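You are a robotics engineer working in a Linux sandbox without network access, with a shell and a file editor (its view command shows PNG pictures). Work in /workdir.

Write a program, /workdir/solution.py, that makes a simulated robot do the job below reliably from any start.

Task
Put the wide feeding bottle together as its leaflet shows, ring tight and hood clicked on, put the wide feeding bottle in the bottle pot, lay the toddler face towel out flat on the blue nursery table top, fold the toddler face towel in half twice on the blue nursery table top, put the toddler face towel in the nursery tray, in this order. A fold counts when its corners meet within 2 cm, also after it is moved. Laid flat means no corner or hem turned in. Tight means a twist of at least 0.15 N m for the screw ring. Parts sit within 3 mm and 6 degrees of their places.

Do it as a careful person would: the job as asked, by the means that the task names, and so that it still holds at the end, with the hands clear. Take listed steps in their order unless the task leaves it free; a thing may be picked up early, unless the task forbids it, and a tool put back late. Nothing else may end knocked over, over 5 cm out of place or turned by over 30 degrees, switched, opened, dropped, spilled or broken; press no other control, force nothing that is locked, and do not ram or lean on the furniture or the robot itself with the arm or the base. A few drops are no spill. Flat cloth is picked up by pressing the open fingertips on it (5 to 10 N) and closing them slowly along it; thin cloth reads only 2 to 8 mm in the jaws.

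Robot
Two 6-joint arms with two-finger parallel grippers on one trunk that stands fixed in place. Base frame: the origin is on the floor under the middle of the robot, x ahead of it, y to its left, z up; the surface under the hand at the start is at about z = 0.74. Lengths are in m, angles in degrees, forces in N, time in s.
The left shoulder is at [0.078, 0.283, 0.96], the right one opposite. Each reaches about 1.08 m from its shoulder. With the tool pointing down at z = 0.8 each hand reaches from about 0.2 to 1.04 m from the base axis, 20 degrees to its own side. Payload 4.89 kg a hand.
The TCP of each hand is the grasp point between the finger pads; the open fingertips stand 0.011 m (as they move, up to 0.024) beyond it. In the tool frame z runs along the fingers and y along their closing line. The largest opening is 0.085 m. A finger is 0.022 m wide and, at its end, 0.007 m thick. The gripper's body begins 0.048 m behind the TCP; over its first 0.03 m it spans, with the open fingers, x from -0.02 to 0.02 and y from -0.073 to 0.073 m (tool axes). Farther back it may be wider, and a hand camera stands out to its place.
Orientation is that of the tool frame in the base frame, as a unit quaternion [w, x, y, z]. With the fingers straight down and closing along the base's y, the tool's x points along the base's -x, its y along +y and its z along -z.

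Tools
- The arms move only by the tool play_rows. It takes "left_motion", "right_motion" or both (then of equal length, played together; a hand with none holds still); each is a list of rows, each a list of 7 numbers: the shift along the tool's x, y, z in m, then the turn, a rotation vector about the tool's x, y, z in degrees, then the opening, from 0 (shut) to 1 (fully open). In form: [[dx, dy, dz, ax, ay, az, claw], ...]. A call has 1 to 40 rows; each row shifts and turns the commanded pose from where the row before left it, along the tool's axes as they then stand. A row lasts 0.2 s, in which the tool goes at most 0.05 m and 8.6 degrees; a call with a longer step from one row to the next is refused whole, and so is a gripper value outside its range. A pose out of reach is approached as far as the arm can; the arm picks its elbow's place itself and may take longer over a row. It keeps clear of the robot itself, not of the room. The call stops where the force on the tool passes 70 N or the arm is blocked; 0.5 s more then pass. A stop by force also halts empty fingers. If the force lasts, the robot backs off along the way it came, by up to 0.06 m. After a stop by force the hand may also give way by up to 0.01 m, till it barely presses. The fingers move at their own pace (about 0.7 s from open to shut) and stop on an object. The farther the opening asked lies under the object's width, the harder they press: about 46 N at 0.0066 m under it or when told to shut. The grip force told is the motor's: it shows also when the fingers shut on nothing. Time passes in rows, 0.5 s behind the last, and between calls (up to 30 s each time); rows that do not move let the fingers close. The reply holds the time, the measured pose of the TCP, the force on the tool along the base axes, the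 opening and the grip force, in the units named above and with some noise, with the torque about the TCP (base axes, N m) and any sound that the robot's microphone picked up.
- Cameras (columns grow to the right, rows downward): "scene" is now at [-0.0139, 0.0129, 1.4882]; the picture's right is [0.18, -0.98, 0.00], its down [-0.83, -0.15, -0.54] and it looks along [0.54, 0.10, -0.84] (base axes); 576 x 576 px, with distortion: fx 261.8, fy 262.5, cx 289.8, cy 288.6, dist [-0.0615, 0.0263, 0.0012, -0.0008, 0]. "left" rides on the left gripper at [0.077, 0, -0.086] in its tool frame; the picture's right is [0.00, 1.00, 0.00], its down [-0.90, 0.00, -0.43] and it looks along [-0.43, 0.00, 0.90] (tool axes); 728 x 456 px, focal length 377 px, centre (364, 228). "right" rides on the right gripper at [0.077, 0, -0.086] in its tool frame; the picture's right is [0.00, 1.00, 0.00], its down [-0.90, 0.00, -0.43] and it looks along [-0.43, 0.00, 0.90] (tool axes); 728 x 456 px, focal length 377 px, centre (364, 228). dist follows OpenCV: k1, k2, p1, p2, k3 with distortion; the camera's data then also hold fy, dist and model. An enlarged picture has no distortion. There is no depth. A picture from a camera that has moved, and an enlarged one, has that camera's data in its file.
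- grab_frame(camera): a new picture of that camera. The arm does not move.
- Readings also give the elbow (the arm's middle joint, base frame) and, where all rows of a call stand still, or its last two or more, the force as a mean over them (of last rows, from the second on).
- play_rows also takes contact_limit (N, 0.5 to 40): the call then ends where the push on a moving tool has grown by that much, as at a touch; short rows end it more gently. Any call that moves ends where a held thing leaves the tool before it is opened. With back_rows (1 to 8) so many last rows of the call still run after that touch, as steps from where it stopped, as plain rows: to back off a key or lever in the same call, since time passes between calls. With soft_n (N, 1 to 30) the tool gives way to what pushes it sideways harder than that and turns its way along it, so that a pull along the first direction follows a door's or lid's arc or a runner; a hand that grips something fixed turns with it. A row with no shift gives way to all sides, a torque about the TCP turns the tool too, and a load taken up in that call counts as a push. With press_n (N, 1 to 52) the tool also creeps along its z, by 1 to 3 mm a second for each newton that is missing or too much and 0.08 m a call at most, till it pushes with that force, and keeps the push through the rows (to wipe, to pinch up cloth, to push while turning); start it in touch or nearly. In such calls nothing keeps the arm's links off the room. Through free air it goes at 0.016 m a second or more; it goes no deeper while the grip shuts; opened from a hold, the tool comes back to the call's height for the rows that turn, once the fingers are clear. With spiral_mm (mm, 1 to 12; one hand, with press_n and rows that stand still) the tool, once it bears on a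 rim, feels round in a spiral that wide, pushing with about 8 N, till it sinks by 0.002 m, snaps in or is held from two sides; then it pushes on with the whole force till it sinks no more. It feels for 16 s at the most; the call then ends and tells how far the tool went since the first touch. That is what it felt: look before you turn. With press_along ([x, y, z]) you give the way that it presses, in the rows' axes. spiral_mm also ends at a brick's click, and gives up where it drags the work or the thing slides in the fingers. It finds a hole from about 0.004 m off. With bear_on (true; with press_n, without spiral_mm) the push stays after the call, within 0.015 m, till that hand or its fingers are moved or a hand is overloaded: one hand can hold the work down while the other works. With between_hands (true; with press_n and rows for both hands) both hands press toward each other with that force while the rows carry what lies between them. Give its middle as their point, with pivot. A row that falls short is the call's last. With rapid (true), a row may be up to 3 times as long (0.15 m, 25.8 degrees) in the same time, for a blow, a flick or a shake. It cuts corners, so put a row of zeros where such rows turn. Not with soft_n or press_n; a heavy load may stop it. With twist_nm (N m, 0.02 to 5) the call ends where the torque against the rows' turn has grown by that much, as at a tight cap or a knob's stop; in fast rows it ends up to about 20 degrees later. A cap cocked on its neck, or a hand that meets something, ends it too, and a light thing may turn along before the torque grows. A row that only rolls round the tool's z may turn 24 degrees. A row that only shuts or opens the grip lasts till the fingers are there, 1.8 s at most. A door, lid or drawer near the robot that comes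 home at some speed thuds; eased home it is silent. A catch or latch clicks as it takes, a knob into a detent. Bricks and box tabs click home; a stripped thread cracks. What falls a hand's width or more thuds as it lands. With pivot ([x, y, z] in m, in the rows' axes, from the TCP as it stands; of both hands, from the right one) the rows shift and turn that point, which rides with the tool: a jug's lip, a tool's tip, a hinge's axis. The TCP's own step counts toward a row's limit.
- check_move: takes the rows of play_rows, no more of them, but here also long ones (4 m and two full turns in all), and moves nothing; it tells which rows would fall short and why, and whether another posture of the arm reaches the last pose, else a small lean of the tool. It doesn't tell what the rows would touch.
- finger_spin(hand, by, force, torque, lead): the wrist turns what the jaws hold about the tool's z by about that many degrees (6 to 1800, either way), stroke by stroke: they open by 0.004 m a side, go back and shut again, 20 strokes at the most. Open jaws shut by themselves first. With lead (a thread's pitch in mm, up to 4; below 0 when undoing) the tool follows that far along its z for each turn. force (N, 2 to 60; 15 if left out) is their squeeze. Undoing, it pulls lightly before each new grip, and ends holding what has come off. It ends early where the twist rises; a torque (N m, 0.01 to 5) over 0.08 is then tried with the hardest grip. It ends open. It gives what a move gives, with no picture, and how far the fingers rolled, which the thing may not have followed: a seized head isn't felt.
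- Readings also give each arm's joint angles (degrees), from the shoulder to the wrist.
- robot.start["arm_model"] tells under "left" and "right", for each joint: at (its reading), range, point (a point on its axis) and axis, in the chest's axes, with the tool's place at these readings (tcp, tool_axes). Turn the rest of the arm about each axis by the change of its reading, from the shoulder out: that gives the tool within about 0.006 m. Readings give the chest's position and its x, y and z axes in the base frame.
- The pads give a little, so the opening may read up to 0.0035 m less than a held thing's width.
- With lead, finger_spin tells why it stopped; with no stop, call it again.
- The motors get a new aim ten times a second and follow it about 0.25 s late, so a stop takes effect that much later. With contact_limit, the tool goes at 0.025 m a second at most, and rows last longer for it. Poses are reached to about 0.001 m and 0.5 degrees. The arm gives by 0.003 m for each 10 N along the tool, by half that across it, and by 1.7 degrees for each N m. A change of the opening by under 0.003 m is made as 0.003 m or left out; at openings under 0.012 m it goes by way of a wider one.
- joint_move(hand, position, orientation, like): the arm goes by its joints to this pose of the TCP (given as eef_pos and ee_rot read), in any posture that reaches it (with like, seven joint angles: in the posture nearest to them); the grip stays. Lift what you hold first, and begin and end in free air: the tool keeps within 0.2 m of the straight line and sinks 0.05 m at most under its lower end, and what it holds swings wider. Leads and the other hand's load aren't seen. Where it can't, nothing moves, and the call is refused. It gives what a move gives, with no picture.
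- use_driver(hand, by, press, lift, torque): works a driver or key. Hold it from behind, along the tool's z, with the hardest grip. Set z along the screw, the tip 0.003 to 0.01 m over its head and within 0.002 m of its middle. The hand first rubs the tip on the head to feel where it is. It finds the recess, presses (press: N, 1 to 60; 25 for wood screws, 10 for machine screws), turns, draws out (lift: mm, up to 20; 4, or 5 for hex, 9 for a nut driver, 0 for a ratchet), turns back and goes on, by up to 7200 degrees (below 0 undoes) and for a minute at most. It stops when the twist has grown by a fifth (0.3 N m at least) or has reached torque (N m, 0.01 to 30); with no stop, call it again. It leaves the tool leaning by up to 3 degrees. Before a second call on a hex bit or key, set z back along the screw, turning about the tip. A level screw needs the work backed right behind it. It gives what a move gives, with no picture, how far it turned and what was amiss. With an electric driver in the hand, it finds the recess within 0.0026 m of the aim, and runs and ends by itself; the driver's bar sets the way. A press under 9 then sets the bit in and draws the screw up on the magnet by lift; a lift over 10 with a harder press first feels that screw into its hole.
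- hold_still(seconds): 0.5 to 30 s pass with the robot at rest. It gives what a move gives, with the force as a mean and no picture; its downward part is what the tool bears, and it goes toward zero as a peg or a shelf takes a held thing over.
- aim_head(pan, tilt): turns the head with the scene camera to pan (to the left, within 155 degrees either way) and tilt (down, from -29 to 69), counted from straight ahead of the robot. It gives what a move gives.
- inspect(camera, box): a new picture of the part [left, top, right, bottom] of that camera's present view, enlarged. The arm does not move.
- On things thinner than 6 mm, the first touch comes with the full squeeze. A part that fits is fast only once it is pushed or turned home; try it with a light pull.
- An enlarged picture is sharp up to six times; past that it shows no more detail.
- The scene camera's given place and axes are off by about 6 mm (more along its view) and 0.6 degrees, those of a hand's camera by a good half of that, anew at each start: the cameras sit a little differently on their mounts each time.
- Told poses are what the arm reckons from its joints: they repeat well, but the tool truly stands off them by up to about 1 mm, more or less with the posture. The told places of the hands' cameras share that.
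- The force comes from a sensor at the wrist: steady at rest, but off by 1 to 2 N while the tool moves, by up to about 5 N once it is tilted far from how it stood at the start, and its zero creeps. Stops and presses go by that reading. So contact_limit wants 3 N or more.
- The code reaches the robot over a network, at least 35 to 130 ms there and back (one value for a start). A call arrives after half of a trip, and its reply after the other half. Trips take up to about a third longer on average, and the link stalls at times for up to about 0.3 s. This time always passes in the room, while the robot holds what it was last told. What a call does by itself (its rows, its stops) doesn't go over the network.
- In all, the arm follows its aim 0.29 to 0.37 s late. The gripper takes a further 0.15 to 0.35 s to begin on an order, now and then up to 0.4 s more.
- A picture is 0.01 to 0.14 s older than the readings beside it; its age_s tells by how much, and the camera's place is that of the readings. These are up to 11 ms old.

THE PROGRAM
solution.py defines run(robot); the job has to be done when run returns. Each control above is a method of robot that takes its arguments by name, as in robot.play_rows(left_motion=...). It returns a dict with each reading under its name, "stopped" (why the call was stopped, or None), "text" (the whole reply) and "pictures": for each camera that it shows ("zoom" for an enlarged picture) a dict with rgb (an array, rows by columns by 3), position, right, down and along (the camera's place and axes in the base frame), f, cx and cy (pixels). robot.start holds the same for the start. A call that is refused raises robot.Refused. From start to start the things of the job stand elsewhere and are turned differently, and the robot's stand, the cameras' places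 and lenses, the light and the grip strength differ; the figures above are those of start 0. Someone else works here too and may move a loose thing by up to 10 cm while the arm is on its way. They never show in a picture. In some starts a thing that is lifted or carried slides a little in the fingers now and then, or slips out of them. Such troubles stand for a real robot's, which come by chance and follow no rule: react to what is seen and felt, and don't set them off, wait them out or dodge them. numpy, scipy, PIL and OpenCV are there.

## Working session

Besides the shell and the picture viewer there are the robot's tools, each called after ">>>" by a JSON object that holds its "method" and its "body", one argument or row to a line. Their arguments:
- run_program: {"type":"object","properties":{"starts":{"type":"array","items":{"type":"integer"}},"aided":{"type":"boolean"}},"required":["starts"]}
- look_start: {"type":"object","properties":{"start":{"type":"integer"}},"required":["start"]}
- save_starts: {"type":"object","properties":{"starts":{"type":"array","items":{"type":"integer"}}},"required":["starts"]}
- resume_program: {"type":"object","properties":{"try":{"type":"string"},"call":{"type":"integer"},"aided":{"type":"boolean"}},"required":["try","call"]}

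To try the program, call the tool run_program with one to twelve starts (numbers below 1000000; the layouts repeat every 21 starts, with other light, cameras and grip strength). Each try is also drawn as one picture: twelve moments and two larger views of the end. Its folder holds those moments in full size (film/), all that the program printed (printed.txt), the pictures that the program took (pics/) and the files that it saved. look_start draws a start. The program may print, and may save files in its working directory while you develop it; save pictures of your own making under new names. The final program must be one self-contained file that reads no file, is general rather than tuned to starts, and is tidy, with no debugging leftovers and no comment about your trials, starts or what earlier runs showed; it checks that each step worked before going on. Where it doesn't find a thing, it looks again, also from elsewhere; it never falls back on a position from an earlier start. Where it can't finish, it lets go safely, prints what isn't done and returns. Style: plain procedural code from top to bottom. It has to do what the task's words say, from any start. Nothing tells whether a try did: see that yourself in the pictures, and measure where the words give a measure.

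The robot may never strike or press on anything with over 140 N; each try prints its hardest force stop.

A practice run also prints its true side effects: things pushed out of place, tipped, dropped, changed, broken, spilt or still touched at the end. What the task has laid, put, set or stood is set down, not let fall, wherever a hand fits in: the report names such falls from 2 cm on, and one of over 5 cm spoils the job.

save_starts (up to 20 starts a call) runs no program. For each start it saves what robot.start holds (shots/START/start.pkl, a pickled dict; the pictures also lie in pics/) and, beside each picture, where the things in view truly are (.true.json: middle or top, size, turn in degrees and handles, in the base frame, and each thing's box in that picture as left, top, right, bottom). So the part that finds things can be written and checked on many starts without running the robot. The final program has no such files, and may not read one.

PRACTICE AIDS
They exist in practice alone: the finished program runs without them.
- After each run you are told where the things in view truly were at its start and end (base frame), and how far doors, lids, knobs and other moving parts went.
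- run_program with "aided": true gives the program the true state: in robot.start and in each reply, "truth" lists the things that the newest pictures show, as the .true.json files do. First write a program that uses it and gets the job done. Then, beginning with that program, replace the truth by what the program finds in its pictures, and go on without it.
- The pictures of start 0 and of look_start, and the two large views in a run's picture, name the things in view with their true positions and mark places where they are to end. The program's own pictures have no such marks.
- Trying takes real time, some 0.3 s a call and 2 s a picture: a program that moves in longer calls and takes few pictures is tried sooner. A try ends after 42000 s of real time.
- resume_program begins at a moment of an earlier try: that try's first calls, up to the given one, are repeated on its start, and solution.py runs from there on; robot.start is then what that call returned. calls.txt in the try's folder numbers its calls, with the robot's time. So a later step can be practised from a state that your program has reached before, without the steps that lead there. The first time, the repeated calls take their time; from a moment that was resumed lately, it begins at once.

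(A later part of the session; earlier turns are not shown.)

```bash
cd /workdir && cat dev/s1_head.py dev/s2_vision.py
```

```text
"""Assembles the feeding bottle and stands it in its pot, then spreads the towel, folds it twice and trays it."""
from itertools import cycle, product

import cv2
import numpy as np
from scipy.ndimage import gaussian_filter1d, minimum_filter1d
from scipy.spatial.transform import Rotation

TABLE = 0.74
TABLE_DEPTH = 0.73
TABLE_THICK = 0.036
HANDS = ('left', 'right')
SIDE = {'left': 1, 'right': -1}
SHOULDER = {'left': np.array([0.02, 0.29]), 'right': np.array([0.02, -0.29])}
ARM_BASE = {'left': np.array([0.06, 0.42]), 'right': np.array([0.06, -0.42])}
FULLY_OPEN = 0.085
FINGERS_DOWN = np.diag([-1.0, 1.0, -1.0])
TRAVEL = 0.925
AHEAD = np.array([0.65, 0.0])

# Hues as (log red/green, log blue/green), counted from the hue of the table top.
HUES = {'table': (0, 0), 'white': (0.21, -0.17), 'beige': (0.27, -0.32), 'yellow': (0.40, -0.78),
        'green': (-0.38, -0.50), 'blue': (-0.33, 0.31), 'pink': (0.75, 0.10), 'purple': (0.42, 0.42)}
# How much each hue speaks for a thing.
LOOKS = {'bottle': {'beige': 1, 'white': 0.7}, 'sleeve': {'green': 1}, 'vent': {'blue': 1}, 'teat': {'yellow': 1},
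         'ring': {'pink': 1}, 'hood': {'white': 1}, 'pot': {'purple': 1}, 'tray': {'white': 1, 'beige': 1},
         'basket': {'green': 1, 'yellow': 1}, 'leaflet': {'white': 1, 'beige': 1, 'green': 1, 'pink': 1}}
# Round things by their profile of (height, radius); oblong things by half length, half width and height.
ROUND = {
    'bottle': [(0, 0.028), (0.011, 0.028), (0.078, 0.025), (0.105, 0.018)],
    'sleeve': [(0, 0.0285), (0.032, 0.029)],
    'vent': [(0, 0.0135), (0.013, 0.018), (0.016, 0.018), (0.021, 0.009)],
    'teat': [(0, 0.016), (0.003, 0.017), (0.036, 0.005), (0.040, 0.003)],
    'ring': [(0, 0.0245), (0.010, 0.025), (0.022, 0.0225)],
    'hood': [(0, 0.024), (0.022, 0.025), (0.052, 0.0125)],
    'pot': [(0, 0.036), (0.060, 0.040)],
}
OBLONG = {'leaflet': (0.0, 0.210, 0.265), 'tray': (0.110, 0.105, 0.035), 'basket': (0.125, 0.110, 0.045)}
LEAFLET_LEAN = 0.5
POSES = ('standing', 'lying', 'inverted')

# For each part, in the leaflet's order: the height of the grasp point over its foot, the gap to come with, the gap
# that centres it, what the jaws read when they hold it, and the height of its foot on the standing bottle.
PARTS = {
    'bottle': {'hold': 0.110, 'wide': 0.074, 'snug': 0.033, 'reads': (0.031, 0.041)},
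    'sleeve': {'hold': 0.024, 'wide': 0.078, 'snug': 0.054, 'reads': (0.015, 0.046), 'seat': 0.011},
    'vent': {'hold': 0.032, 'wide': 0.056, 'snug': 0.033, 'reads': (0.031, 0.039), 'seat': 0.0925},
    'teat': {'hold': 0.034, 'wide': 0.050, 'snug': 0.020, 'reads': (0.008, 0.026), 'seat': 0.110},
    'ring': {'hold': 0.022, 'wide': 0.070, 'snug': 0.046, 'reads': (0.044, 0.053), 'seat': 0.100},
    'hood': {'hold': 0.034, 'wide': 0.070, 'snug': 0.046, 'reads': (0.044, 0.053), 'seat': 0.107},
}
SLIDE = 0.03            # how far a part may have slid down in the jaws
PITCH = 0.003
THREAD = 750            # how far the ring turns from the start of its thread until it is tight

TOWEL = (0.265, 0.332)
CLOTH = TABLE + 0.003   # the top of one layer
HANG = 1.17             # the height at which two hands hold the towel clear of the table
HIGH = 1.43             # the height at which one hand holds it while the other takes its lowest tip
HANDS_APART = 0.142
PINCH_GAP = 0.065
INSET = 0.018           # how far from the side hem a corner is pinched
FLAP = 0.045            # how much of the hem is gathered in the jaws
LANDS = 0.03            # how far beyond the hand that hem comes to lie when it is let go
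PUSHED_OUT = 0.024      # how far the second fold pushes its inner layer out beyond the outer one
TO_CREASE = {'left': 0.134, 'right': 0.128}    # from the near hem to the far side of the first fold, while it is held
MEET = 0.02             # how close the corners of a fold have to lie
LIMITS = MEET + np.array([-0.001, -0.001, -0.001, 0, 0, 0.002, 0.005, 0.03])    # what passes, attempt by attempt
PATIENCE = 2200         # the time after which the towel is not spread again

READING = {}    # the newest readings
AIM = {}        # for each hand, what it was last told: x, y, z, yaw, tilt, lean and the gap of the jaws
PLACE = {}      # for each thing that stands on the table: x, y and yaw
SCENE = {}      # the head camera's last picture and its offset, and the extent of the table top
HELD = {}       # for each hand that holds a part: its name and the height of the grasp point over its foot
MOUNTED = []    # the parts that are on the bottle


class GiveUp(Exception):
    """A step could not be done."""


# ---------------------------------------------------------------- pictures

def unit(vector):
    return np.asarray(vector, float) / max(np.linalg.norm(vector), 1e-9)


def heading(degrees):
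    angle = np.radians(degrees)
    return np.stack([np.cos(angle), np.sin(angle)], -1)


def turned(points, degrees):
    cos, sin = heading(degrees)
    return np.asarray(points) @ np.array([[cos, sin], [-sin, cos]])


def grid(centre, half, cell):
    steps = np.arange(-half, half + cell / 2, cell)
    return np.stack(np.meshgrid(centre[0] + steps, centre[1] + steps, indexing='ij'), -1)


def pixels(picture, xy, z):
    """Where the points xy at the height z lie in the picture."""
    xy = np.asarray(xy, float)
    ray = np.concatenate([xy, np.broadcast_to(z, xy.shape[:-1] + (1,))], -1) - picture['position']
    depth = np.maximum(ray @ picture['along'], 1e-3)
    x, y = ray @ picture['right'] / depth, ray @ picture['down'] / depth
    if 'dist' in picture:
        k1, k2, p1, p2 = picture['dist'][:4]
        r = x * x + y * y
        gain = 1 + k1 * r + k2 * r * r
        x, y = x * gain + 2 * p1 * x * y + p2 * (r + 2 * x * x), y * gain + p1 * (r + 2 * y * y) + 2 * p2 * x * y
    return np.stack([picture['cx'] + picture['f'] * x, picture['cy'] + picture.get('fy', picture['f']) * y], -1)


def smoothed(picture):
    return cv2.GaussianBlur(picture['rgb'].astype(np.float32), (0, 0), 0.8)


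def towel_coloured(rgb):
    red, green, blue = np.moveaxis(rgb, -1, 0)
    mask = (red - blue > 0.3 * (red + blue) + 3) & (red > 0.95 * green) & (green > 0.55 * red)
    return cv2.morphologyEx(mask.astype(np.uint8), cv2.MORPH_OPEN, np.ones((3, 3), np.uint8))


def plan_view(picture, centre, half, cell, z=TABLE):
    """The picture laid out on a level plane (rows along x, columns along y), each cell named by its hue."""
    at = pixels(picture, grid(centre, half, cell), z).astype(np.float32)
    rgb = cv2.remap(smoothed(picture), at[..., 0], at[..., 1], cv2.INTER_LINEAR)
    logs = np.log(rgb + 2)
    hue = logs[..., ::2] - logs[..., 1:2]
    green = rgb[..., 1]
    seen = green > 0
    if not seen.any():
        raise GiveUp('a camera shows nothing of the table')
    blueness = hue[..., 1] - hue[..., 0]
    lit = seen & (green >= 0.5 * np.percentile(green[seen], 70))
    table = lit & (np.abs(blueness - np.percentile(blueness[lit], 88, method='nearest')) < 0.13)
    hue -= np.median(hue[table], 0)
    light = logs[..., 1] - np.median(logs[table, 1])
    label = np.argmin([np.square(hue - np.float32(own)).sum(-1) for own in HUES.values()], 0)
    label[~seen | (np.isin(label, (1, 2)) & (light < -0.65))] = -1
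    return {'label': label, 'light': light, 'cloth': towel_coloured(rgb), 'corner': np.asarray(centre[:2]) - half,
            'cell': cell, 'eye': picture['position']}


def mask_of(view, weights):
    return np.float32([weights.get(hue, 0) for hue in HUES] + [0])[view['label']]


def sample(view, image, xy):
    """The values of an image that has the cells of the view, at the points xy."""
    cells = np.round((np.asarray(xy) - view['corner']) / view['cell']).astype(int)
    return image[np.clip(cells[..., 0], 0, image.shape[0] - 1), np.clip(cells[..., 1], 0, image.shape[1] - 1)]


def lying_circles(name):
    """Circles of points round a thing that lies on its side, its middle over the origin and its top toward x: those
    that span it, and five more in between."""
    top = height_of(name)
    hull = cv2.convexHull(np.float32([*ROUND[name], (0, 0), (top, 0)]))[:, 0].tolist()
    hull = np.array(sorted(point for point in hull if point[1] > 0))
    heights = np.r_[hull[:, 0], top * np.linspace(0.1, 0.9, 5)]
    radii = np.interp(heights, *hull.T)
    rims = radii[:, None, None] * heading(np.arange(0, 360, 30))
    circles = np.insert(rims, 0, heights[:, None] - top / 2, axis=2)
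    circles = circles @ Rotation.from_euler('y', np.arctan2(radii[-3] - radii[-4], top / 5)).as_matrix()
    return np.split(circles - (0, 0, circles[..., 2].min()), [len(hull)])


def outline_model(name, pose):
    """Outward normals round a thing and, for each, the points (x, y, height) that may make its outline there."""
    normals = heading(np.arange(0, 360, 12))
    if pose == 'lying':
        spanning, between = lying_circles(name)
        edge = [(normal, np.concatenate(spanning)) for normal in normals]
        edge += [((0, side), np.tile(circle, (len(spanning), 1))) for side in (-1, 1) for circle in between]
    elif name in ROUND:
        top = height_of(name) * (pose == 'inverted')
        edge = [(normal, [(*normal * radius, abs(top - height)) for height, radius in ROUND[name]]) for normal in normals]
    elif name == 'leaflet':
        width = OBLONG[name][1]
        edge = [((-1, 0), [(0, y, 0)]) for y in np.linspace(-0.95, 0.95, 16) * width]
        edge += [((0, side), [(LEAFLET_LEAN * z, side * width, z)]) for side in (-1, 1)
                 for z in (0.01, 0.02, 0.03, 0.04, 0.05)]
    else:
        length, width, height = OBLONG[name]
        rim = [((side, 0), (side * length, part * width)) for side in (-1, 1) for part in np.linspace(-0.8, 0.8, 7)]
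        rim += [((0, side), (part * length, side * width)) for side in (-1, 1) for part in np.linspace(-0.8, 0.8, 7)]
        edge = [(normal, [(*xy, height), (*(np.array(xy) - 0.005 * np.array(normal)), 0)]) for normal, xy in rim]
    return np.array([normal for normal, _ in edge], float), np.array([points for _, points in edge])


def outline_fit(view, name, spots, yaws=(0,), lift=0.0, blur=0.002, pose='standing'):
    """The spot and yaw at which the thing's outline best parts its own hues from the rest, and how well (0 to 1)."""
    own = cv2.GaussianBlur(mask_of(view, LOOKS[name]), (0, 0), 0.7 * blur / view['cell'])
    normals, points = outline_model(name, pose)
    eye = view['eye']
    stretch = ((eye[2] - TABLE) / (eye[2] - TABLE - lift - points[..., 2]))[..., None]
    best = (-1.0, spots[0], 0)
    for yaw in yaws:
        out = turned(normals, yaw)
        shadow = eye[:2] + (spots[:, None, None] + turned(points[..., :2], yaw) - eye[:2]) * stretch
        outermost = np.argmax((shadow * out[:, None]).sum(-1), -1)
        edge = np.take_along_axis(shadow, outermost[..., None, None], 2)[:, :, 0]
        score = (sample(view, own, edge - blur * out) - sample(view, own, edge + blur * out)).mean(1)
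        score += 0.25 * (sample(view, own, edge - 2.5 * blur * out) - sample(view, own, edge + 2.5 * blur * out)).mean(1)
        if score.max() / 1.1 > best[0]:
            best = (score.max() / 1.1, spots[score.argmax()], yaw)
    return best


def find_in(view, name, spots, yaws=(0,), lift=0.0, step=0.004, blur=0.002, pose='standing'):
    """Looks for a thing at the given spots, which lie a step apart; gives how well it fits, its place and its yaw."""
    if len(spots) == 0:
        return 0.0, np.zeros(2), 0
    _, xy, yaw = outline_fit(view, name, spots, yaws, lift, max(step, blur), pose)
    yaws = yaw + np.arange(-6, 7, 1.5) if len(yaws) > 1 else yaws
    return outline_fit(view, name, grid(xy, 1.5 * step, step / 6).reshape(-1, 2), yaws, lift, blur, pose)


def gap_to(name, xy):
    """How far the points xy lie outside the footprint of a thing; behind the leaflet's foot counts as inside."""
    offset = turned(np.asarray(xy) - PLACE[name][:2], -PLACE[name][2])
    if name in ROUND:
        return np.linalg.norm(offset, axis=-1) - max(radius for _, radius in ROUND[name])
    beyond = np.abs(offset) - OBLONG[name][:2]
    if name == 'leaflet':
        beyond[..., 0] = -offset[..., 0]
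    return np.linalg.norm(np.maximum(beyond, 0), axis=-1) + np.minimum(beyond.max(-1), 0)


def height_of(name):
    name = 'bottle' if name == 'pot' and 'bottle' in MOUNTED else name
    return max(height for height, _ in ROUND[name]) if name in ROUND else OBLONG[name][2]


def inside_table(xy):
    """How far the points xy lie inside the front and back edges of the table top."""
    depth = (np.asarray(xy) - SCENE['edge'][:2]) @ heading(SCENE['edge'][2])
    return np.minimum(depth, TABLE_DEPTH - depth)


def trace_table(view):
    """Finds the table's front edge from the line where its front face parts from what lies before it."""
    top = cv2.blur(mask_of(view, {'table': 1}), (3, 3))
    starts = np.stack(np.broadcast_arrays(np.arange(0.1, 0.6, 0.002), 0.0), -1)[:, None]
    best = (0.25, None)
    for yaw in np.arange(-15, 16):
        line = starts + np.linspace(-0.3, 0.3, 40)[:, None] * heading(yaw + 90)
        score = np.mean([sample(view, top, line + (step, 0)) - sample(view, top, line - (step, 0))
                         for step in (0.003, 0.008, 0.02)], (0, 2))
        if score.max() > best[0]:
            best = (score.max(), np.r_[starts[score.argmax(), 0], yaw])
    if best[1] is None:
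        raise GiveUp('the table top is not in view')
    SCENE['edge'] = best[1]
    SCENE['edge'][0] += (best[1][0] - view['eye'][0]) * TABLE_THICK / (view['eye'][2] - TABLE)


def find_anywhere(view, name, pose='standing'):
    """Looks for a thing wherever it could stand: near its hues, on the table and not inside a larger thing."""
    half = view['cell'] * (len(view['label']) - 1) / 2
    step = 0.005 if name in ROUND else 0.012
    spots = grid(view['corner'] + half, half, step).reshape(-1, 2)
    size = round((0.07 if name in ROUND else 0.3) / view['cell'])
    for weights, least in ((LOOKS[name], 0.02 if name in ROUND else 0.15), ({'table': 1}, 0.1)):
        spots = spots[sample(view, cv2.blur(mask_of(view, weights), (size, size)), spots) > least]
    spots = spots[inside_table(spots) > 0.012]
    for other in [*OBLONG, 'bottle'][:4 if name == 'hood' else 3]:
        if other != name and other in PLACE:
            spots = spots[gap_to(other, spots) > 0.012]
    if name in ROUND:
        yaws = np.arange(0, 360, 15 if pose == 'lying' else 360)
        return find_in(view, name, spots, yaws, step=step, blur=1.5 * view['cell'], pose=pose)
    yaws = np.arange(-24, 25, 6) if name == 'leaflet' else np.arange(-90, 90, 9)
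    return find_in(view, name, spots, yaws, step=step, blur=0.004)


def find_near(view, name, xy, within=0.012, lift=0.0):
    return find_in(view, name, grid(xy, within, 0.003).reshape(-1, 2), lift=lift, step=0.003, blur=0.0015)[:2]
```

```bash
cd /workdir && cat dev/s3_move.py dev/s9_run.py
```

```text
# ---------------------------------------------------------------- moving

def tool_axes(pose):
    return Rotation.from_euler('ZYX', pose[3:6], degrees=True).as_matrix() @ FINGERS_DOWN


def tcp(hand):
    return np.array(READING[hand + '_eef_pos'], float)


def jaws(hand):
    return READING[hand + '_opening']


def measured_pose(hand, like):
    """The pose that the hand reads, with the whole turns of the yaw and the gap taken from a like pose."""
    axes = Rotation.from_quat(np.roll(READING[hand + '_ee_rot'], -1)).as_matrix()
    yaw, tilt, lean = Rotation.from_matrix(axes @ FINGERS_DOWN).as_euler('ZYX', degrees=True)
    return np.array([*tcp(hand), like[3] + (yaw - like[3] + 180) % 360 - 180, tilt, lean, like[6]])


def reach(hand, xy):
    return np.linalg.norm(np.asarray(xy)[..., :2] - ARM_BASE[hand], axis=-1)


def to(xy=None, z=None, yaw=None, gap=None, tilt=0.0, lean=0.0, step=0.048, turn=8.2):
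    """The end of one leg of a hand's way; what is left out stays as it is. Step and turn are the most for a row."""
    x, y, tilt, lean = (None,) * 4 if xy is None else (xy[0], xy[1], tilt, lean)
    return {'pose': np.array([x, y, z, yaw, tilt, lean, gap], float), 'step': step, 'turn': turn}


def ways_for(legs):
    """The poses, row by row, of the hands that the legs name; within a leg the hands keep time with each other."""
    ways = {hand: [AIM[hand]] for hand in HANDS if any(hand in leg for leg in legs)}
    for leg in legs:
        changes, count = {}, 1
        for hand, way in ways.items():
            end = leg.get(hand, to())
            change = changes[hand] = np.nan_to_num(end['pose'] - way[-1])
            count = max(count, np.linalg.norm(change[:3]) / end['step'], np.abs(change[3:6]).sum() / end['turn'])
        count = int(np.ceil(count - 1e-6))
        for hand, way in ways.items():
            start = way[-1]
            way += [start + changes[hand] * np.r_[[row / count] * 6, 1] for row in range(1, count + 1)]
    return ways


def row_between(before, after):
    axes = tool_axes(before)
    shift = axes.T @ (after[:3] - before[:3])
    turn = Rotation.from_matrix(axes.T @ tool_axes(after)).as_rotvec(degrees=True)
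    if abs(turn[2]) > 8.5 and np.linalg.norm(shift) < 3e-4:
        shift[:2] = turn[:2] = 0
    return np.round([*shift, *turn, np.clip(after[6] / FULLY_OPEN, 0, 1)], 7).tolist()


def keep_track(hand, way, stopped, press):
    """Works out where the commanded pose stands after a call, since the next rows count from there."""
    way = np.array(way)
    if stopped:
        fine = np.stack([np.interp(np.arange(0, len(way) - 0.99, 0.02), range(len(way)), part) for part in way.T], 1)
        misses = np.linalg.norm(fine[:, :3] - tcp(hand), axis=1)
        misses += np.abs((fine[:, 3] - measured_pose(hand, way[0])[3] + 180) % 360 - 180) * 0.001
        AIM[hand] = fine[misses.argmin()]
        AIM[hand][6] = way[max(1, int(np.ceil(misses.argmin() * 0.02)))][6]
    else:
        AIM[hand] = way[-1]
    now = measured_pose(hand, AIM[hand])
    astray = np.linalg.norm(now[:3] - AIM[hand][:3]) > 0.0025 or np.abs(now[3:6] - AIM[hand][3:6]).max() > 1.2
    moved = np.ptp(way[:, :3], axis=0).max() > 0
    if press:
        AIM[hand][2] = now[2] - 0.00044 * press
    elif stopped and ('measured' in stopped or astray):
        AIM[hand] = now
    elif moved and astray and np.linalg.norm(READING[hand + '_contact_force']) < 4:
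        AIM[hand] = now


def play(robot, legs, **options):
    """Plays legs, each a dict of ends by hand. Gives the reason if the robot stopped early."""
    ways = ways_for(legs)
    for first in range(0, len(next(iter(ways.values()))) - 1, 40):
        pieces = {hand: way[first:first + 41] for hand, way in ways.items()}
        rows = {hand + '_motion': [row_between(*pair) for pair in zip(piece, piece[1:])]
                for hand, piece in pieces.items()}
        READING.update(robot.play_rows(**rows, **options))
        if READING['stopped']:
            break
    for hand, piece in pieces.items():
        keep_track(hand, piece, READING['stopped'], options.get('press_n'))
    return READING['stopped']


def go(robot, hand, *ends, **options):
    return play(robot, [{hand: end} for end in ends], **options)


def line_up(robot, hand, xy, z=None):
    """Takes out what the hand's reading is still off from a place."""
    for _ in range(2):
        off = np.r_[xy, tcp(hand)[2] if z is None else z] - tcp(hand)
        if np.linalg.norm(off) > 0.0008:
            go(robot, hand, to(AIM[hand][:2] + off[:2], AIM[hand][2] + off[2]), to())


def rest_of(hand):
    return to((0.45, 0.52 * SIDE[hand]), 1.06, 0, step=0.1, turn=18)


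def park(robot, hands=HANDS):
    """Takes empty hands up and aside, out of the other's way and of the head camera's view."""
    hands = [hand for hand in hands if np.linalg.norm(AIM[hand][:3] - rest_of(hand)['pose'][:3]) > 0.02]
    low = {hand: to(z=TRAVEL) for hand in hands if AIM[hand][2] < TRAVEL - 0.005}
    if low:
        play(robot, [low])
    if hands:
        play(robot, [{hand: rest_of(hand) for hand in hands}], rapid=True)


def travel(robot, hand, xy, yaw, gap=None, z=TRAVEL):
    """Brings a hand over a place, high enough to clear everything on the table."""
    park(robot, [other for other in HANDS if other != hand])
    rise = [to(z=z)] if AIM[hand][2] < z - 0.005 else []
    if hand in HELD:
        return go(robot, hand, *rise, to(xy, z, yaw), to())
    return go(robot, hand, *rise, to(), to(xy, z, yaw, gap, step=0.09, turn=20), to(), rapid=True)


# ---------------------------------------------------------------- looking

def camera_shift(picture, hand):
    """How far a hand's camera sits off its given place, in the tool's axes, by where it shows the open finger pads."""
    edges = [((0.008, 0, 0.0105), (-0.008, 0, 0.0105), (0, -1, 0)), ((-0.011, 0, 0.005), (-0.011, 0, -0.018), (0, -1, 0)),
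             ((0.011, 0.002, 0.009), (0.011, 0.006, 0.009), (0, 0, 1)), ((0.011, 0.007, 0.007), (0.011, 0.007, 0.002), (0, 1, 0))]
    rims = np.array([[np.linspace(first, last, 8) + (0, jaws(hand) / 2, 0) + way * np.array(out)
                      for first, last, out in edges] for way in (0.0007, -0.0007)]).reshape(2, -1, 3)
    axes = tool_axes(AIM[hand])
    rims = tcp(hand) + np.concatenate([rims, rims * (1, -1, 1)], 1) @ axes.T
    light = cv2.GaussianBlur(np.log(picture['rgb'].max(2) + np.float32(8)), (0, 0), 1.0)
    best = np.zeros(3)
    for step, count in ((0.001, 10), (0.00025, 5)):
        shifts = best + step * (np.indices((2 * count + 1,) * 3).reshape(3, -1).T - count)
        points = rims - (shifts @ axes.T)[:, None, None]
        at = np.round(pixels(picture, points[..., :2], points[..., 2:])).astype(int)
        outside, inside = np.moveaxis(light[at[..., 1].clip(0, len(light) - 1), at[..., 0]], 1, 0)
        best = shifts[np.minimum(outside - inside, 0.6).sum(1).argmax()]
    return best


def hand_picture(robot, hand):
    picture = robot.grab_frame(camera=hand)['pictures'][hand]
    return dict(picture, position=picture['position'] + tool_axes(AIM[hand]) @ SCENE[hand])


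def hand_view(robot, hand, centre=None, half=0.22, z=TABLE):
    return plan_view(hand_picture(robot, hand), tcp(hand)[:2] if centre is None else centre, half, 0.001, z)


def corrected(picture):
    return dict(picture, position=picture['position'] + np.r_[SCENE['offset'], 0])


def enlarged(robot, centre, half):
    """The head camera's enlarged picture of a square on the table."""
    picture = corrected(SCENE['picture'])
    at = pixels(picture, grid(centre, half, 2 * half).reshape(-1, 2), TABLE)
    side = min(np.ptp(at, axis=0).max(), len(picture['rgb']) - 2)
    low = np.clip((at.min(0) + at.max(0) - side) / 2, 0, len(picture['rgb']) - 1 - side)
    box = [int(value) for value in (*low, *(low + side))]
    return corrected(robot.inspect(camera='scene', box=box)['pictures']['zoom'])


def loose_things():
    return [name for name in ROUND if name not in MOUNTED and name not in [held[0] for held in HELD.values()]]


def survey(robot):
    """Finds the table and the things on it with the head camera, and gives its view."""
    park(robot)
    SCENE['picture'] = robot.grab_frame(camera='scene')['pictures']['scene']
    view = plan_view(corrected(SCENE['picture']), AHEAD, 0.8, 0.002)
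    if 'edge' not in SCENE:
        trace_table(view)
    for name in OBLONG:
        if name not in PLACE or outline_fit(view, name, PLACE[name][None, :2], PLACE[name][2:], blur=0.006)[0] < 0.3:
            fit, xy, yaw = find_anywhere(view, name)
            if fit > 0.35:
                PLACE[name] = np.r_[xy, yaw]
    between = [PLACE[name][:2] for name in ('tray', 'basket') if name in PLACE]
    middle = SCENE['middle'] = np.mean(between, 0) - (0.04, 0) if len(between) == 2 else AHEAD
    close = view if 'bottle' in MOUNTED else plan_view(enlarged(robot, middle - (0, 0.04), 0.36), middle, 0.5, 0.0015)
    for name in loose_things():
        fit, xy, _ = find_anywhere(close, name)
        if fit < 0.5 and close is not view:
            fit, xy, _ = max((fit, xy, 0), find_anywhere(view, name), key=lambda found: found[0])
        if fit > 0.4:
            PLACE[name] = np.r_[xy, 0]
    return view


def glance(robot, hand, wanted):
    """Brings the places of the loose things that a hand's camera sees up to date; tells if the wanted one is there."""
    view = hand_view(robot, hand)
    seen = {}
    for name in loose_things():
        least = 0.35 if name == 'pot' and 'bottle' in MOUNTED else 0.55
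        fit, xy = find_near(view, name, PLACE[name][:2], 0.033) if name in PLACE else (0, None)
        if fit < least:
            fit, xy, _ = find_anywhere(view, name)
            fit -= 0.1
        if fit >= least:
            seen[name] = xy
    shifts = [xy - PLACE[name][:2] for name, xy in seen.items() if name in PLACE]
    shifts = [shift for shift in shifts if np.linalg.norm(shift) < 0.04]
    if shifts and not SCENE['offset'].any():
        SCENE['offset'] = np.median(shifts, 0) + 1e-9
        for place in [SCENE['edge'], SCENE['middle'], *PLACE.values()]:
            place[:2] += SCENE['offset']
    PLACE.update({name: np.r_[xy, 0] for name, xy in seen.items()})
    return wanted in seen


def search(robot, name):
    """Looks for a thing with the head camera, and then from above with each hand."""
    PLACE.pop(name, None)
    if not HELD:
        survey(robot)
    back = PLACE['leaflet'][0] - 0.12 if 'leaflet' in PLACE else 0.55
    for x, y in ((back, 0.0), (back - 0.22, 0.0), (back - 0.05, 0.25), (back - 0.22, 0.25), (back - 0.22, -0.28),
                 (back, -0.28)):
        if name in PLACE:
            return
        hand = min(HELD or HANDS, key=lambda one: reach(one, (x, y)))
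        if reach(hand, (x, y)) < 0.84:
            travel(robot, hand, (x, y), 0, FULLY_OPEN, 0.99)
            glance(robot, hand, name)
    if name not in PLACE:
        raise GiveUp(f'the {name} is not to be seen')




# ---------------------------------------------------------------- the job

def begin(robot):
    READING.update(robot.start)
    for hand in HANDS:
        AIM[hand] = measured_pose(hand, [0, 0, 0, 0, 0, 0, FULLY_OPEN])
        SCENE[hand] = camera_shift(robot.start['pictures'][hand], hand)
    SCENE['offset'] = np.zeros(2)
    survey(robot)


def let_go_safely(robot):
    """Lowers whatever the hands hold till it rests, and opens them."""
    for hand in HANDS:
        if AIM[hand][6] < 0.001:
            low = TABLE + (HELD[hand][1] - 0.005 if hand in HELD else 0.04)
            go(robot, hand, to(AIM[hand][:2]), to(z=low, step=0.005), contact_limit=4)
            release(robot, hand, FULLY_OPEN)


def run(robot):
    to_do = ['putting the bottle together', 'standing it in the pot', 'spreading, folding and traying the towel']
    try:
        begin(robot)
        assemble_bottle(robot)
        del to_do[0]
        way = put_in_pot(robot)
        to_do = to_do[1:] + ['sliding the pot back'] * bool(way)
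        spread = do_towel(robot)
        del to_do[0]
        if spread > MEET:
            print(f'Not done well: the corners of the folded towel lie {100 * spread:.1f} cm apart.')
        if way:
            return_pot(robot, way)
    except (GiveUp, robot.Refused) as trouble:
        print(f'Stopped: {trouble}. Not done: {"; ".join(to_do)}.')
        let_go_safely(robot)
    park(robot)
```

```bash
cd /workdir && cat dev/s4_bottle.py
```

```text
# ---------------------------------------------------------------- the bottle

def room_at(xy, z, yaw, gap, but=()):
    """The least distance between a hand that points down and the things on the table."""
    discs = [((0, side * across), radius, over) for side in (-1, 1) for across, radius, over in
             ((gap / 2 + 0.004, 0.012, -0.022), (gap / 2 + 0.016, 0.017, 0.012), (0.053, 0.022, 0.043))]
    discs += [((0, 0), 0.045, 0.07), ((-0.077, 0), 0.04, 0.055)]
    room = 1.0
    for offset, radius, over in discs:
        centre, height = xy + turned(offset, yaw), z + over - TABLE
        for name in PLACE:
            heap = 0.03 * (name == 'basket' and 'bottle' not in MOUNTED)
            if name not in but and height < height_of(name) + heap + 0.004:
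                outside = gap_to(name, centre)
                spare = {'leaflet': LEAFLET_LEAN * height, 'pot': 0.011 * (height > 0.065),
                         'tray': max(0, -2 * outside - 0.005)}
                room = min(room, outside + spare.get(name, 0) - radius)
    return room


def grip_yaws(hand, name):
    """Two yaws at right angles between which the hand can roll round a part; the second is None without the room."""
    yaws = np.arange(-120, 121, 15)
    part = PARTS[name]
    rooms = np.array([room_at(PLACE[name][:2], TABLE + part['hold'], yaw, part['wide'], [name]) for yaw in yaws])
    sweeps = np.array([rooms[first:first + 7].min() for first in range(len(yaws) - 6)])
    best = np.argmax(np.minimum(sweeps, 0.012) - 2e-5 * np.abs(yaws[:-6]))
    if sweeps[best] > 0.004 and hand == 'right':
        return yaws[best], yaws[best + 6]
    return yaws[np.argmax(np.minimum(rooms, 0.015) - 2e-5 * np.abs(yaws))], None


def free_spot(name, hand, near):
    """A place on the table, in reach of this hand and the right one, with room all round for the hand."""
    spots = grid(SCENE['middle'], 0.35, 0.01).reshape(-1, 2)
    spots = spots[(inside_table(spots) > 0.07) & (np.maximum(reach(hand, spots), reach('right', spots)) < 0.8)
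                  & (reach('right', spots) > 0.36)]
    if 'leaflet' in PLACE:
        spots = spots[(PLACE['leaflet'][:2] - spots) @ heading(PLACE['leaflet'][2]) > 0.07]
    if len(spots) == 0:
        raise GiveUp('no part of the table top is in reach')
    room = np.zeros(len(spots))
    for other in PLACE:
        if other != name:
            tall = other == 'bottle' or name == 'bottle' and other in PARTS
            room = np.minimum(room, gap_to(other, spots) - (0.135 if tall else 0.085))
    return spots[np.argmax(room - 0.02 * np.linalg.norm(spots - near, axis=1))]


def holds(hand):
    least, most = PARTS[HELD[hand][0]]['reads']
    return least < jaws(hand) < most


def lose(robot, hand):
    """Forgets a part that is no longer properly in the jaws."""
    PLACE.pop(HELD.pop(hand)[0], None)
    go(robot, hand, to(gap=0.06))


def release(robot, hand, gap):
    HELD.pop(hand, None)
    go(robot, hand, to(gap=gap), to(z=AIM[hand][2] + 0.03, step=0.015), to(z=max(TRAVEL, AIM[hand][2] + 0.03)))


def carry(robot, hand, xy, yaw, over):
    """Takes the held part to a place, its foot at least that high over the table. Tells if it is still held."""
    start = AIM[hand][:2]
    way = start + np.linspace(0, 1, 30)[:, None] * (xy - start)
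    passed = [height_of(name) + SLIDE + 0.005 for name in PLACE if name != 'leaflet' and gap_to(name, way).min() < 0.11]
    z = TABLE + HELD[hand][1] + max([over] + passed)
    park(robot, [other for other in HANDS if other != hand])
    rise = [to(z=min(z, AIM[hand][2] + 0.015), step=0.008), to(z=z, step=0.035)] if AIM[hand][2] < z else []
    stopped = go(robot, hand, *rise, to(xy, z, yaw, step=0.04), to())
    if stopped and holds(hand):
        stopped = go(robot, hand, to(z=z), to(xy, z, yaw), to())
    if stopped or not holds(hand):
        lose(robot, hand)
    return hand in HELD


def set_down(robot, hand):
    """Stands the held part on a free spot of the table."""
    name, hold = HELD[hand]
    spot = free_spot(name, hand, AIM[hand][:2])
    if carry(robot, hand, spot, 0, SLIDE + 0.01):
        go(robot, hand, to(z=TABLE + hold + SLIDE))
        go(robot, hand, to(z=TABLE + hold - 0.004, step=0.004), contact_limit=4)
        PLACE[name] = np.r_[tcp(hand)[:2], 0]
        release(robot, hand, FULLY_OPEN if name == 'sleeve' else 0.07)


def close_on(robot, name, centred):
    """Finds a standing part and shuts a hand on it; with centred, from two sides in turn, which puts it on the
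    hand's axis. Gives the hand and, if the part was centred, its place."""
    part = PARTS[name]
    hold = TABLE + part['hold'] + (0.004 if name == 'bottle' and 'teat' in MOUNTED else 0)
    for _ in range(6):
        if name not in PLACE:
            search(robot, name)
        expected = PLACE[name][:2].copy()
        hand = 'right' if reach('right', expected) < max(0.85, reach('left', expected)) else 'left'
        travel(robot, hand, expected, grip_yaws(hand, name)[0], part['wide'], TRAVEL + 0.02 * (name == 'bottle'))
        if not glance(robot, hand, name):
            del PLACE[name]
            continue
        xy = PLACE[name][:2]
        if np.linalg.norm(xy - expected) > 0.045:
            continue
        first, second = grip_yaws(hand, name)
        go(robot, hand, to(xy, yaw=first), to(z=max(hold + 0.02, 0.825, TABLE + height_of(name) + 0.025)))
        if go(robot, hand, to(z=hold, step=0.005), contact_limit=6):
            continue
        if find_near(hand_view(robot, hand, xy, 0.3), name, xy, 0.003)[0] < 0.2:
            continue
        line_up(robot, hand, tcp(hand)[:2], hold)
        place = None
        if centred and second is not None:
            go(robot, hand, to(gap=part['snug']))
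            before, across = tcp(hand)[:2], heading(first + 90)
            go(robot, hand, to(gap=part['wide']), to(yaw=second, turn=23), to(), to(gap=0))
            place = tcp(hand)[:2] + across * ((before - tcp(hand)[:2]) @ across)
        else:
            go(robot, hand, to(gap=0))
        HELD[hand] = (name, tcp(hand)[2] - TABLE)
        if holds(hand):
            del PLACE[name]
            return hand, place
        release(robot, hand, part['wide'])
    raise GiveUp(f'the {name} could not be gripped')


def fetch(robot, name):
    """Takes a part centred in the right hand, first moving it to where that can be done. Gives its place."""
    for _ in range(4):
        hand, place = close_on(robot, name, True)
        if place is not None:
            return place
        set_down(robot, hand)
    raise GiveUp(f'there is no room to centre the {name}')


def centre_bottle(robot):
    """Finds the bottle's axis by the fingers, which also lines up what lies on its neck."""
    PLACE['bottle'] = np.r_[fetch(robot, 'bottle'), 0]
    SCENE['axis'], SCENE['yaw'] = PLACE['bottle'][:2].copy(), AIM['right'][3]
    release(robot, 'right', PARTS['bottle']['wide'])


def stand_bottle_clear(robot):
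    """Moves the bottle to where the hand can get at each of the other parts without touching it."""
    if 'bottle' not in PLACE:
        search(robot, 'bottle')
    crowded = any(name not in PLACE or gap_to(name, PLACE['bottle'][:2]) < 0.125 for name in PARTS if name != 'bottle')
    if crowded or reach('right', PLACE['bottle']) > 0.8:
        set_down(robot, close_on(robot, 'bottle', False)[0])
    centre_bottle(robot)


def bring_over_bottle(robot, name):
    """Fetches a part and holds it just over the bottle, on its axis, with the hand turned as it was when it found
    that axis. Gives the hand's place for that, or None."""
    place, yaw = fetch(robot, name), SCENE['yaw']
    off = turned(place - tcp('right')[:2], yaw - AIM['right'][3])
    if 'bottle' not in PLACE or np.linalg.norm(PLACE['bottle'][:2] - SCENE['axis']) > 0.012:
        set_down(robot, 'right')
        centre_bottle(robot)
        return None
    target = SCENE['axis'] - off
    if not carry(robot, 'right', target, yaw, 0):
        return None
    if find_near(hand_view(robot, 'right'), 'bottle', SCENE['axis'], 0.003)[0] < 0.15:
        set_down(robot, 'right')
        search(robot, 'bottle')
        centre_bottle(robot)
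        return None
    line_up(robot, 'right', target)
    return target


def over_seat(name):
    """How far the foot of the part in the right hand is over its seat."""
    return tcp('right')[2] - HELD['right'][1] - TABLE - PARTS[name]['seat']


def rock(robot):
    """Rocks the held part round on its foot under a light push, so that a rim under it guides it to the middle."""
    xy = AIM['right'][:2]
    leans = [to(xy, tilt=tilt, lean=lean) for tilt, lean in 5 * heading(np.arange(0, 721, 45))]
    go(robot, 'right', *leans, to(xy), to(), press_n=5, pivot=[0, 0, float(HELD['right'][1])])


def lower_to_seat(robot, name, target, clear, slack):
    """Lowers the held part by touch from that far over its seat; where it lands on a rim, it rocks it and then tries
    close by."""
    seat = TABLE + PARTS[name]['seat'] + HELD['right'][1]
    go(robot, 'right', to(z=seat + clear, step=0.005), contact_limit=4)
    for shift in [np.zeros(2), *(0.0012 * heading(np.arange(0, 360, 90))), *(0.0022 * heading(np.arange(45, 360, 90)))]:
        line_up(robot, 'right', target + shift)
        touched = go(robot, 'right', to(z=seat - 0.007, step=0.003), contact_limit=4)
        if not touched or not holds('right'):
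            return False
        before = 1.0
        while slack < over_seat(name) < before - 0.0015:
            before = over_seat(name)
            rock(robot)
        if over_seat(name) < slack:
            return True
        go(robot, 'right', to(z=tcp('right')[2] + 0.003), to(), to())
    return False


def seen_on_bottle(robot, name):
    view = hand_view(robot, 'right')
    fit, xy = find_near(view, name, SCENE['axis'], 0.009, PARTS[name]['seat'])
    return fit > 0.35 and np.linalg.norm(xy - SCENE['axis']) < 0.009


def note_mounted(name):
    MOUNTED.append(name)
    PLACE.pop(name, None)
    LOOKS['bottle'].update(LOOKS[name])
    ROUND['bottle'] += [(height + PARTS[name]['seat'], radius) for height, radius in ROUND[name]]


def take_back(robot):
    """After a part did not go on: puts it down again, if it is still held, and finds the bottle's axis anew."""
    if 'right' in HELD:
        go(robot, 'right', to(z=TABLE + HELD['right'][1] + height_of('bottle') + SLIDE, step=0.015))
        set_down(robot, 'right')
    centre_bottle(robot)


def level_sleeve(robot):
    """Squeezes a sleeve level that has stuck askew on the bottle's shoulder, so that it slides on down."""
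    fit, xy = find_near(hand_view(robot, 'right'), 'sleeve', SCENE['axis'], 0.03, 0.068)
    if fit > 0.35:
        go(robot, 'right', to(xy, yaw=SCENE['yaw'], gap=FULLY_OPEN), to(z=0.875))
        go(robot, 'right', to(z=0.828, step=0.005), contact_limit=4)
        go(robot, 'right', to(gap=0.05), to(gap=0.08), to(yaw=SCENE['yaw'] - 90, turn=23), to(), to(gap=0.05))
        PLACE['bottle'][:2] = xy
        release(robot, 'right', 0.08)


def mount_sleeve(robot):
    """The soft sleeve is held squashed, so the jaws let it round out as it passes the neck and then the body."""
    for _ in range(4):
        if bring_over_bottle(robot, 'sleeve') is None:
            continue
        hold = TABLE + HELD['right'][1]
        if go(robot, 'right', to(z=hold + 0.107, step=0.005), contact_limit=3):
            take_back(robot)
            continue
        easing = [to(gap=gap) for gap in (0.033, 0.038, 0.042, 0.046)]
        go(robot, 'right', *easing, to(z=hold + 0.082, step=0.005), contact_limit=4)
        if jaws('right') < 0.055 or go(robot, 'right', to(z=0.81, step=0.005), contact_limit=4):
            z, yaw = AIM['right'][2:4]
            easing = [to(z=z - 0.003 * row, yaw=yaw - 8 * row, gap=0.047 + 0.003 * row) for row in range(1, 5)]
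            go(robot, 'right', *easing, contact_limit=4)
        release(robot, 'right', 0.075)
        LOOKS['bottle'].update(LOOKS['sleeve'])
        if not seen_on_bottle(robot, 'sleeve'):
            level_sleeve(robot)
            centre_bottle(robot)
        if seen_on_bottle(robot, 'sleeve'):
            return note_mounted('sleeve')
        PLACE.pop('sleeve', None)
    raise GiveUp('the sleeve did not slide down the bottle')


def mount_on_neck(robot, name):
    for _ in range(4):
        target = bring_over_bottle(robot, name)
        if target is None:
            continue
        if lower_to_seat(robot, name, target, 0.018, 0.007 if name == 'teat' else 0.004):
            release(robot, 'right', 0.055)
            if seen_on_bottle(robot, name):
                return note_mounted(name)
        take_back(robot)
    raise GiveUp(f'the {name} did not go onto the bottle')


def start_ring(robot):
    """Puts the ring over the teat and turns it onto the thread until it lifts the bottle. Gives how far it turned."""
    for _ in range(4):
        target = bring_over_bottle(robot, 'ring')
        if target is None:
            continue
        for _ in range(3):
            if not lower_to_seat(robot, 'ring', target, 0.02, 0.003):
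                break
            go(robot, 'right', to(yaw=max(SCENE['yaw'] - 200, -130), turn=20), press_n=8)
            foot = tcp('right')[2]
            before = find_near(hand_view(robot, 'right'), 'sleeve', SCENE['axis'], 0.006, 0.011)[1]
            go(robot, 'right', to(z=foot + 0.02, step=0.007), to())
            after = find_near(hand_view(robot, 'right'), 'sleeve', SCENE['axis'], 0.012, 0.031)[1]
            if holds('right') and np.linalg.norm(after - before) < 0.004:
                HELD['right'] = ('ring', foot - TABLE)
                del PLACE['bottle']
                return SCENE['yaw'] - AIM['right'][3]
            go(robot, 'right', to(yaw=SCENE['yaw'], turn=23))
        take_back(robot)
    raise GiveUp('the ring did not take the thread')


def turn_ring(robot, degrees):
    """Screws the ring on by that much, or off if below 0, stroke by stroke. Gives how far it went before it stuck."""
    done = 0.0
    while abs(degrees - done) > 1:
        stroke = np.clip(degrees - done, -330, 280)
        first = 150 if stroke > 0 else 190 + stroke
        go(robot, 'right', to(gap=0.062), to(yaw=first, turn=23), to(), to(gap=0))
        end = to(z=AIM['right'][2] - PITCH * stroke / 360, yaw=first - stroke, turn=12 if stroke > 0 else 20)
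        stuck = go(robot, 'right', end, **{'twist_nm': 0.25} if stroke > 0 else {})
        done += first - AIM['right'][3]
        if stuck:
            break
    return done


def reseat_ring(robot, turns):
    """Unscrews a ring that has jammed, stirs the teat and the vent to the middle with it and starts it anew."""
    turn_ring(robot, -turns - 50)
    xy, z = AIM['right'][:2], AIM['right'][2]
    stirring = [to(xy + 0.003 * heading(angle)) for angle in range(0, 721, 45)]
    go(robot, 'right', to(z=z + 0.0025), to(), *stirring, to(xy), to(z=z - 0.0015), to())
    go(robot, 'right', to(), to(yaw=AIM['right'][3] - 90, turn=15), press_n=4)
    return 90


def tighten_ring(robot, turns):
    """The left hand takes the bottle's body from the side, in the air, and the right hand screws the ring home. A ring
    that sticks long before the end of its thread has jammed on a vent that lies askew."""
    hold = HELD['right'][1]
    body, yaw, tilt = np.array([0.55, -0.05, 0.98]), -75, -80
    along = tool_axes([0, 0, 0, yaw, tilt, 0])[:, 2]
    near, far = body - 0.07 * along, body - 0.15 * along + [0, 0, 0.04]
    top = body[2] + hold - 0.062
    go(robot, 'right', to(z=top, step=0.035), to(body, step=0.04))
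    if not holds('right'):
        raise GiveUp('the bottle slipped out of the hand')
    go(robot, 'left', to(far, far[2], yaw, FULLY_OPEN, tilt, step=0.08, turn=18), to(), rapid=True)
    go(robot, 'left', to(near, near[2], tilt=tilt), to(body, body[2], tilt=tilt, step=0.02), to(), to(gap=0))
    gripped, tight = 0.044 < jaws('left') < 0.06, False
    for attempt in range(6 * gripped):
        if attempt:
            turns = reseat_ring(robot, turns if turns < 1.4 * THREAD else 0)
        turns += turn_ring(robot, 1.5 * THREAD - turns)
        tight = 0.8 * THREAD < turns < 1.4 * THREAD and holds('right')
        if tight:
            break
    hold -= top - tcp('right')[2]
    HELD['right'] = ('ring', hold)
    go(robot, 'left', to(gap=FULLY_OPEN), to(near, near[2], tilt=tilt, step=0.025), to(far, far[2], tilt=tilt))
    park(robot, ['left'])
    go(robot, 'right', to(SCENE['axis'], yaw=0), to(z=TABLE + hold + SLIDE, step=0.04))
    go(robot, 'right', to(z=TABLE + hold - 0.015, step=0.004), contact_limit=4)
    SCENE['axis'] = tcp('right')[:2]
    PLACE['bottle'] = np.r_[SCENE['axis'], 0]
    release(robot, 'right', 0.07)
    if not tight:
        raise GiveUp('the ring did not come tight')
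    PARTS['ring']['seat'] -= PITCH * THREAD / 360
    PARTS['bottle'].update(hold=0.118, wide=0.070, snug=0.046, reads=PARTS['ring']['reads'])
    if not seen_on_bottle(robot, 'ring'):
        raise GiveUp('the bottle does not stand where it was put')
    note_mounted('ring')


def mount_hood(robot):
    for _ in range(4):
        target = bring_over_bottle(robot, 'hood')
        if target is None:
            continue
        if lower_to_seat(robot, 'hood', target, 0.02, 0.006):
            for force in (35, 45, 52):
                heard = READING['text']
                go(robot, 'right', *[to()] * 4, press_n=force)
                if any(sound in heard + READING['text'] for sound in ('snap', 'click')):
                    note_mounted('hood')
                    HELD['right'] = ('hood', tcp('right')[2] - TABLE)
                    go(robot, 'right', to(z=tcp('right')[2] + 0.002))
                    del PLACE['bottle']
                    return
        take_back(robot)
    raise GiveUp('the hood did not click on')


def way_aside():
    """A way along the table's front edge that takes the pot off the towel's patch, or None if it is off it."""
    pot = PLACE.pop('pot')
    middle = towel_place()[0]
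    PLACE['pot'], pot = pot, pot[:2].copy()
    forward = heading(SCENE['edge'][2])
    front = pot - forward * (inside_table(pot) - 0.042)
    best = (abs((pot - middle) @ across(forward)) + 0.02, None)
    for shift in np.arange(-0.45, 0.45, 0.01) if best[0] < 0.335 else ():
        spot = front + shift * across(forward)
        passed = np.r_[np.linspace(pot, front, 10)[1:], np.linspace(front, spot, 30)]
        aside = min(abs((spot - middle) @ across(forward)), 0.35) - 0.02 * abs(shift) - 0.005 * (shift > 0)
        free = all(gap_to(name, passed).min() > 0.04 for name in OBLONG if name in PLACE)
        if free and aside > best[0] and 0.26 < reach('right', spot) < 0.84:
            best = (aside, [pot, front, spot])
    return best[1]


def slide_pot(robot, way):
    """Draws the pot along a way by the bottle, which the right hand holds in it."""
    z, beyond = tcp('right')[2], way[-1] + 0.005 * unit(way[-1] - way[-2])
    go(robot, 'right', to(z=z + 0.003), *[to(spot, step=0.012) for spot in (*way[1:-1], beyond, way[-1])], to())
    go(robot, 'right', to(z=z - 0.004, step=0.003), contact_limit=4)
    PLACE['pot'][:2] = way[-1]


def lower_into_pot(robot, xy):
    """Lowers the bottle by touch; if it sticks on the pot's wall, it stirs the pot to the middle and goes on. Tells if
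    the bottle is down."""
    table = TABLE + HELD['right'][1]
    go(robot, 'right', to(xy, step=0.03), to())
    touched = go(robot, 'right', to(z=table - 0.008, step=0.005), contact_limit=4)
    if touched and 0.011 < tcp('right')[2] - table < 0.053:
        stirring = [to(xy + 0.006 * heading(angle)) for angle in range(0, 406, 45)]
        go(robot, 'right', to(z=tcp('right')[2] + 0.004), *stirring, to(xy), to())
        touched = go(robot, 'right', to(z=table - 0.008, step=0.005), contact_limit=4)
    return touched and tcp('right')[2] < table + SLIDE


def put_in_pot(robot):
    """Stands the bottle in the pot, and slides that aside if it is in the towel's way. Gives the way that it went."""
    for shift in [np.zeros(2), *(0.005 * heading([0, 90, 270, 180])), np.zeros(2)]:
        if 'pot' not in PLACE:
            search(robot, 'pot')
        pot = PLACE['pot'][:2]
        if not carry(robot, 'right', pot + (0.05, 0), 0, 0.075):
            raise GiveUp('the bottle slipped out of the hand')
        if not glance(robot, 'right', 'pot'):
            del PLACE['pot']
            continue
        pot = PLACE['pot'][:2] + shift
        if lower_into_pot(robot, pot) and find_near(hand_view(robot, 'right'), 'pot', pot, 0.006)[0] > 0.25:
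            PLACE.pop('bottle', None)
            way = way_aside()
            if way:
                slide_pot(robot, way)
            release(robot, 'right', 0.075)
            MOUNTED.append('bottle')
            return way
    raise GiveUp('the bottle did not go into the pot')


def return_pot(robot, way):
    """Slides the pot back to where it stood."""
    for _ in range(5):
        if 'pot' not in PLACE:
            search(robot, 'pot')
        travel(robot, 'right', PLACE['pot'][:2], 0, 0.08, 0.98)
        if not glance(robot, 'right', 'pot'):
            del PLACE['pot']
            continue
        pot = PLACE['pot'][:2].copy()
        if np.linalg.norm(pot - way[0]) < 0.02:
            return
        go(robot, 'right', to(pot), to(z=0.935))
        if not go(robot, 'right', to(z=TABLE + 0.142, step=0.005), contact_limit=4):
            go(robot, 'right', to(gap=0))
            HELD['right'] = ('hood', 0.142)
            if holds('right'):
                slide_pot(robot, way[::-1] if np.linalg.norm(pot - way[0]) > 0.06 else [pot, way[0]])
        release(robot, 'right', 0.08)
    raise GiveUp('the pot is not back in its place')


def assemble_bottle(robot):
    stand_bottle_clear(robot)
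    mount_sleeve(robot)
    centre_bottle(robot)
    mount_on_neck(robot, 'vent')
    mount_on_neck(robot, 'teat')
    centre_bottle(robot)
    tighten_ring(robot, start_ring(robot))
    mount_hood(robot)
```

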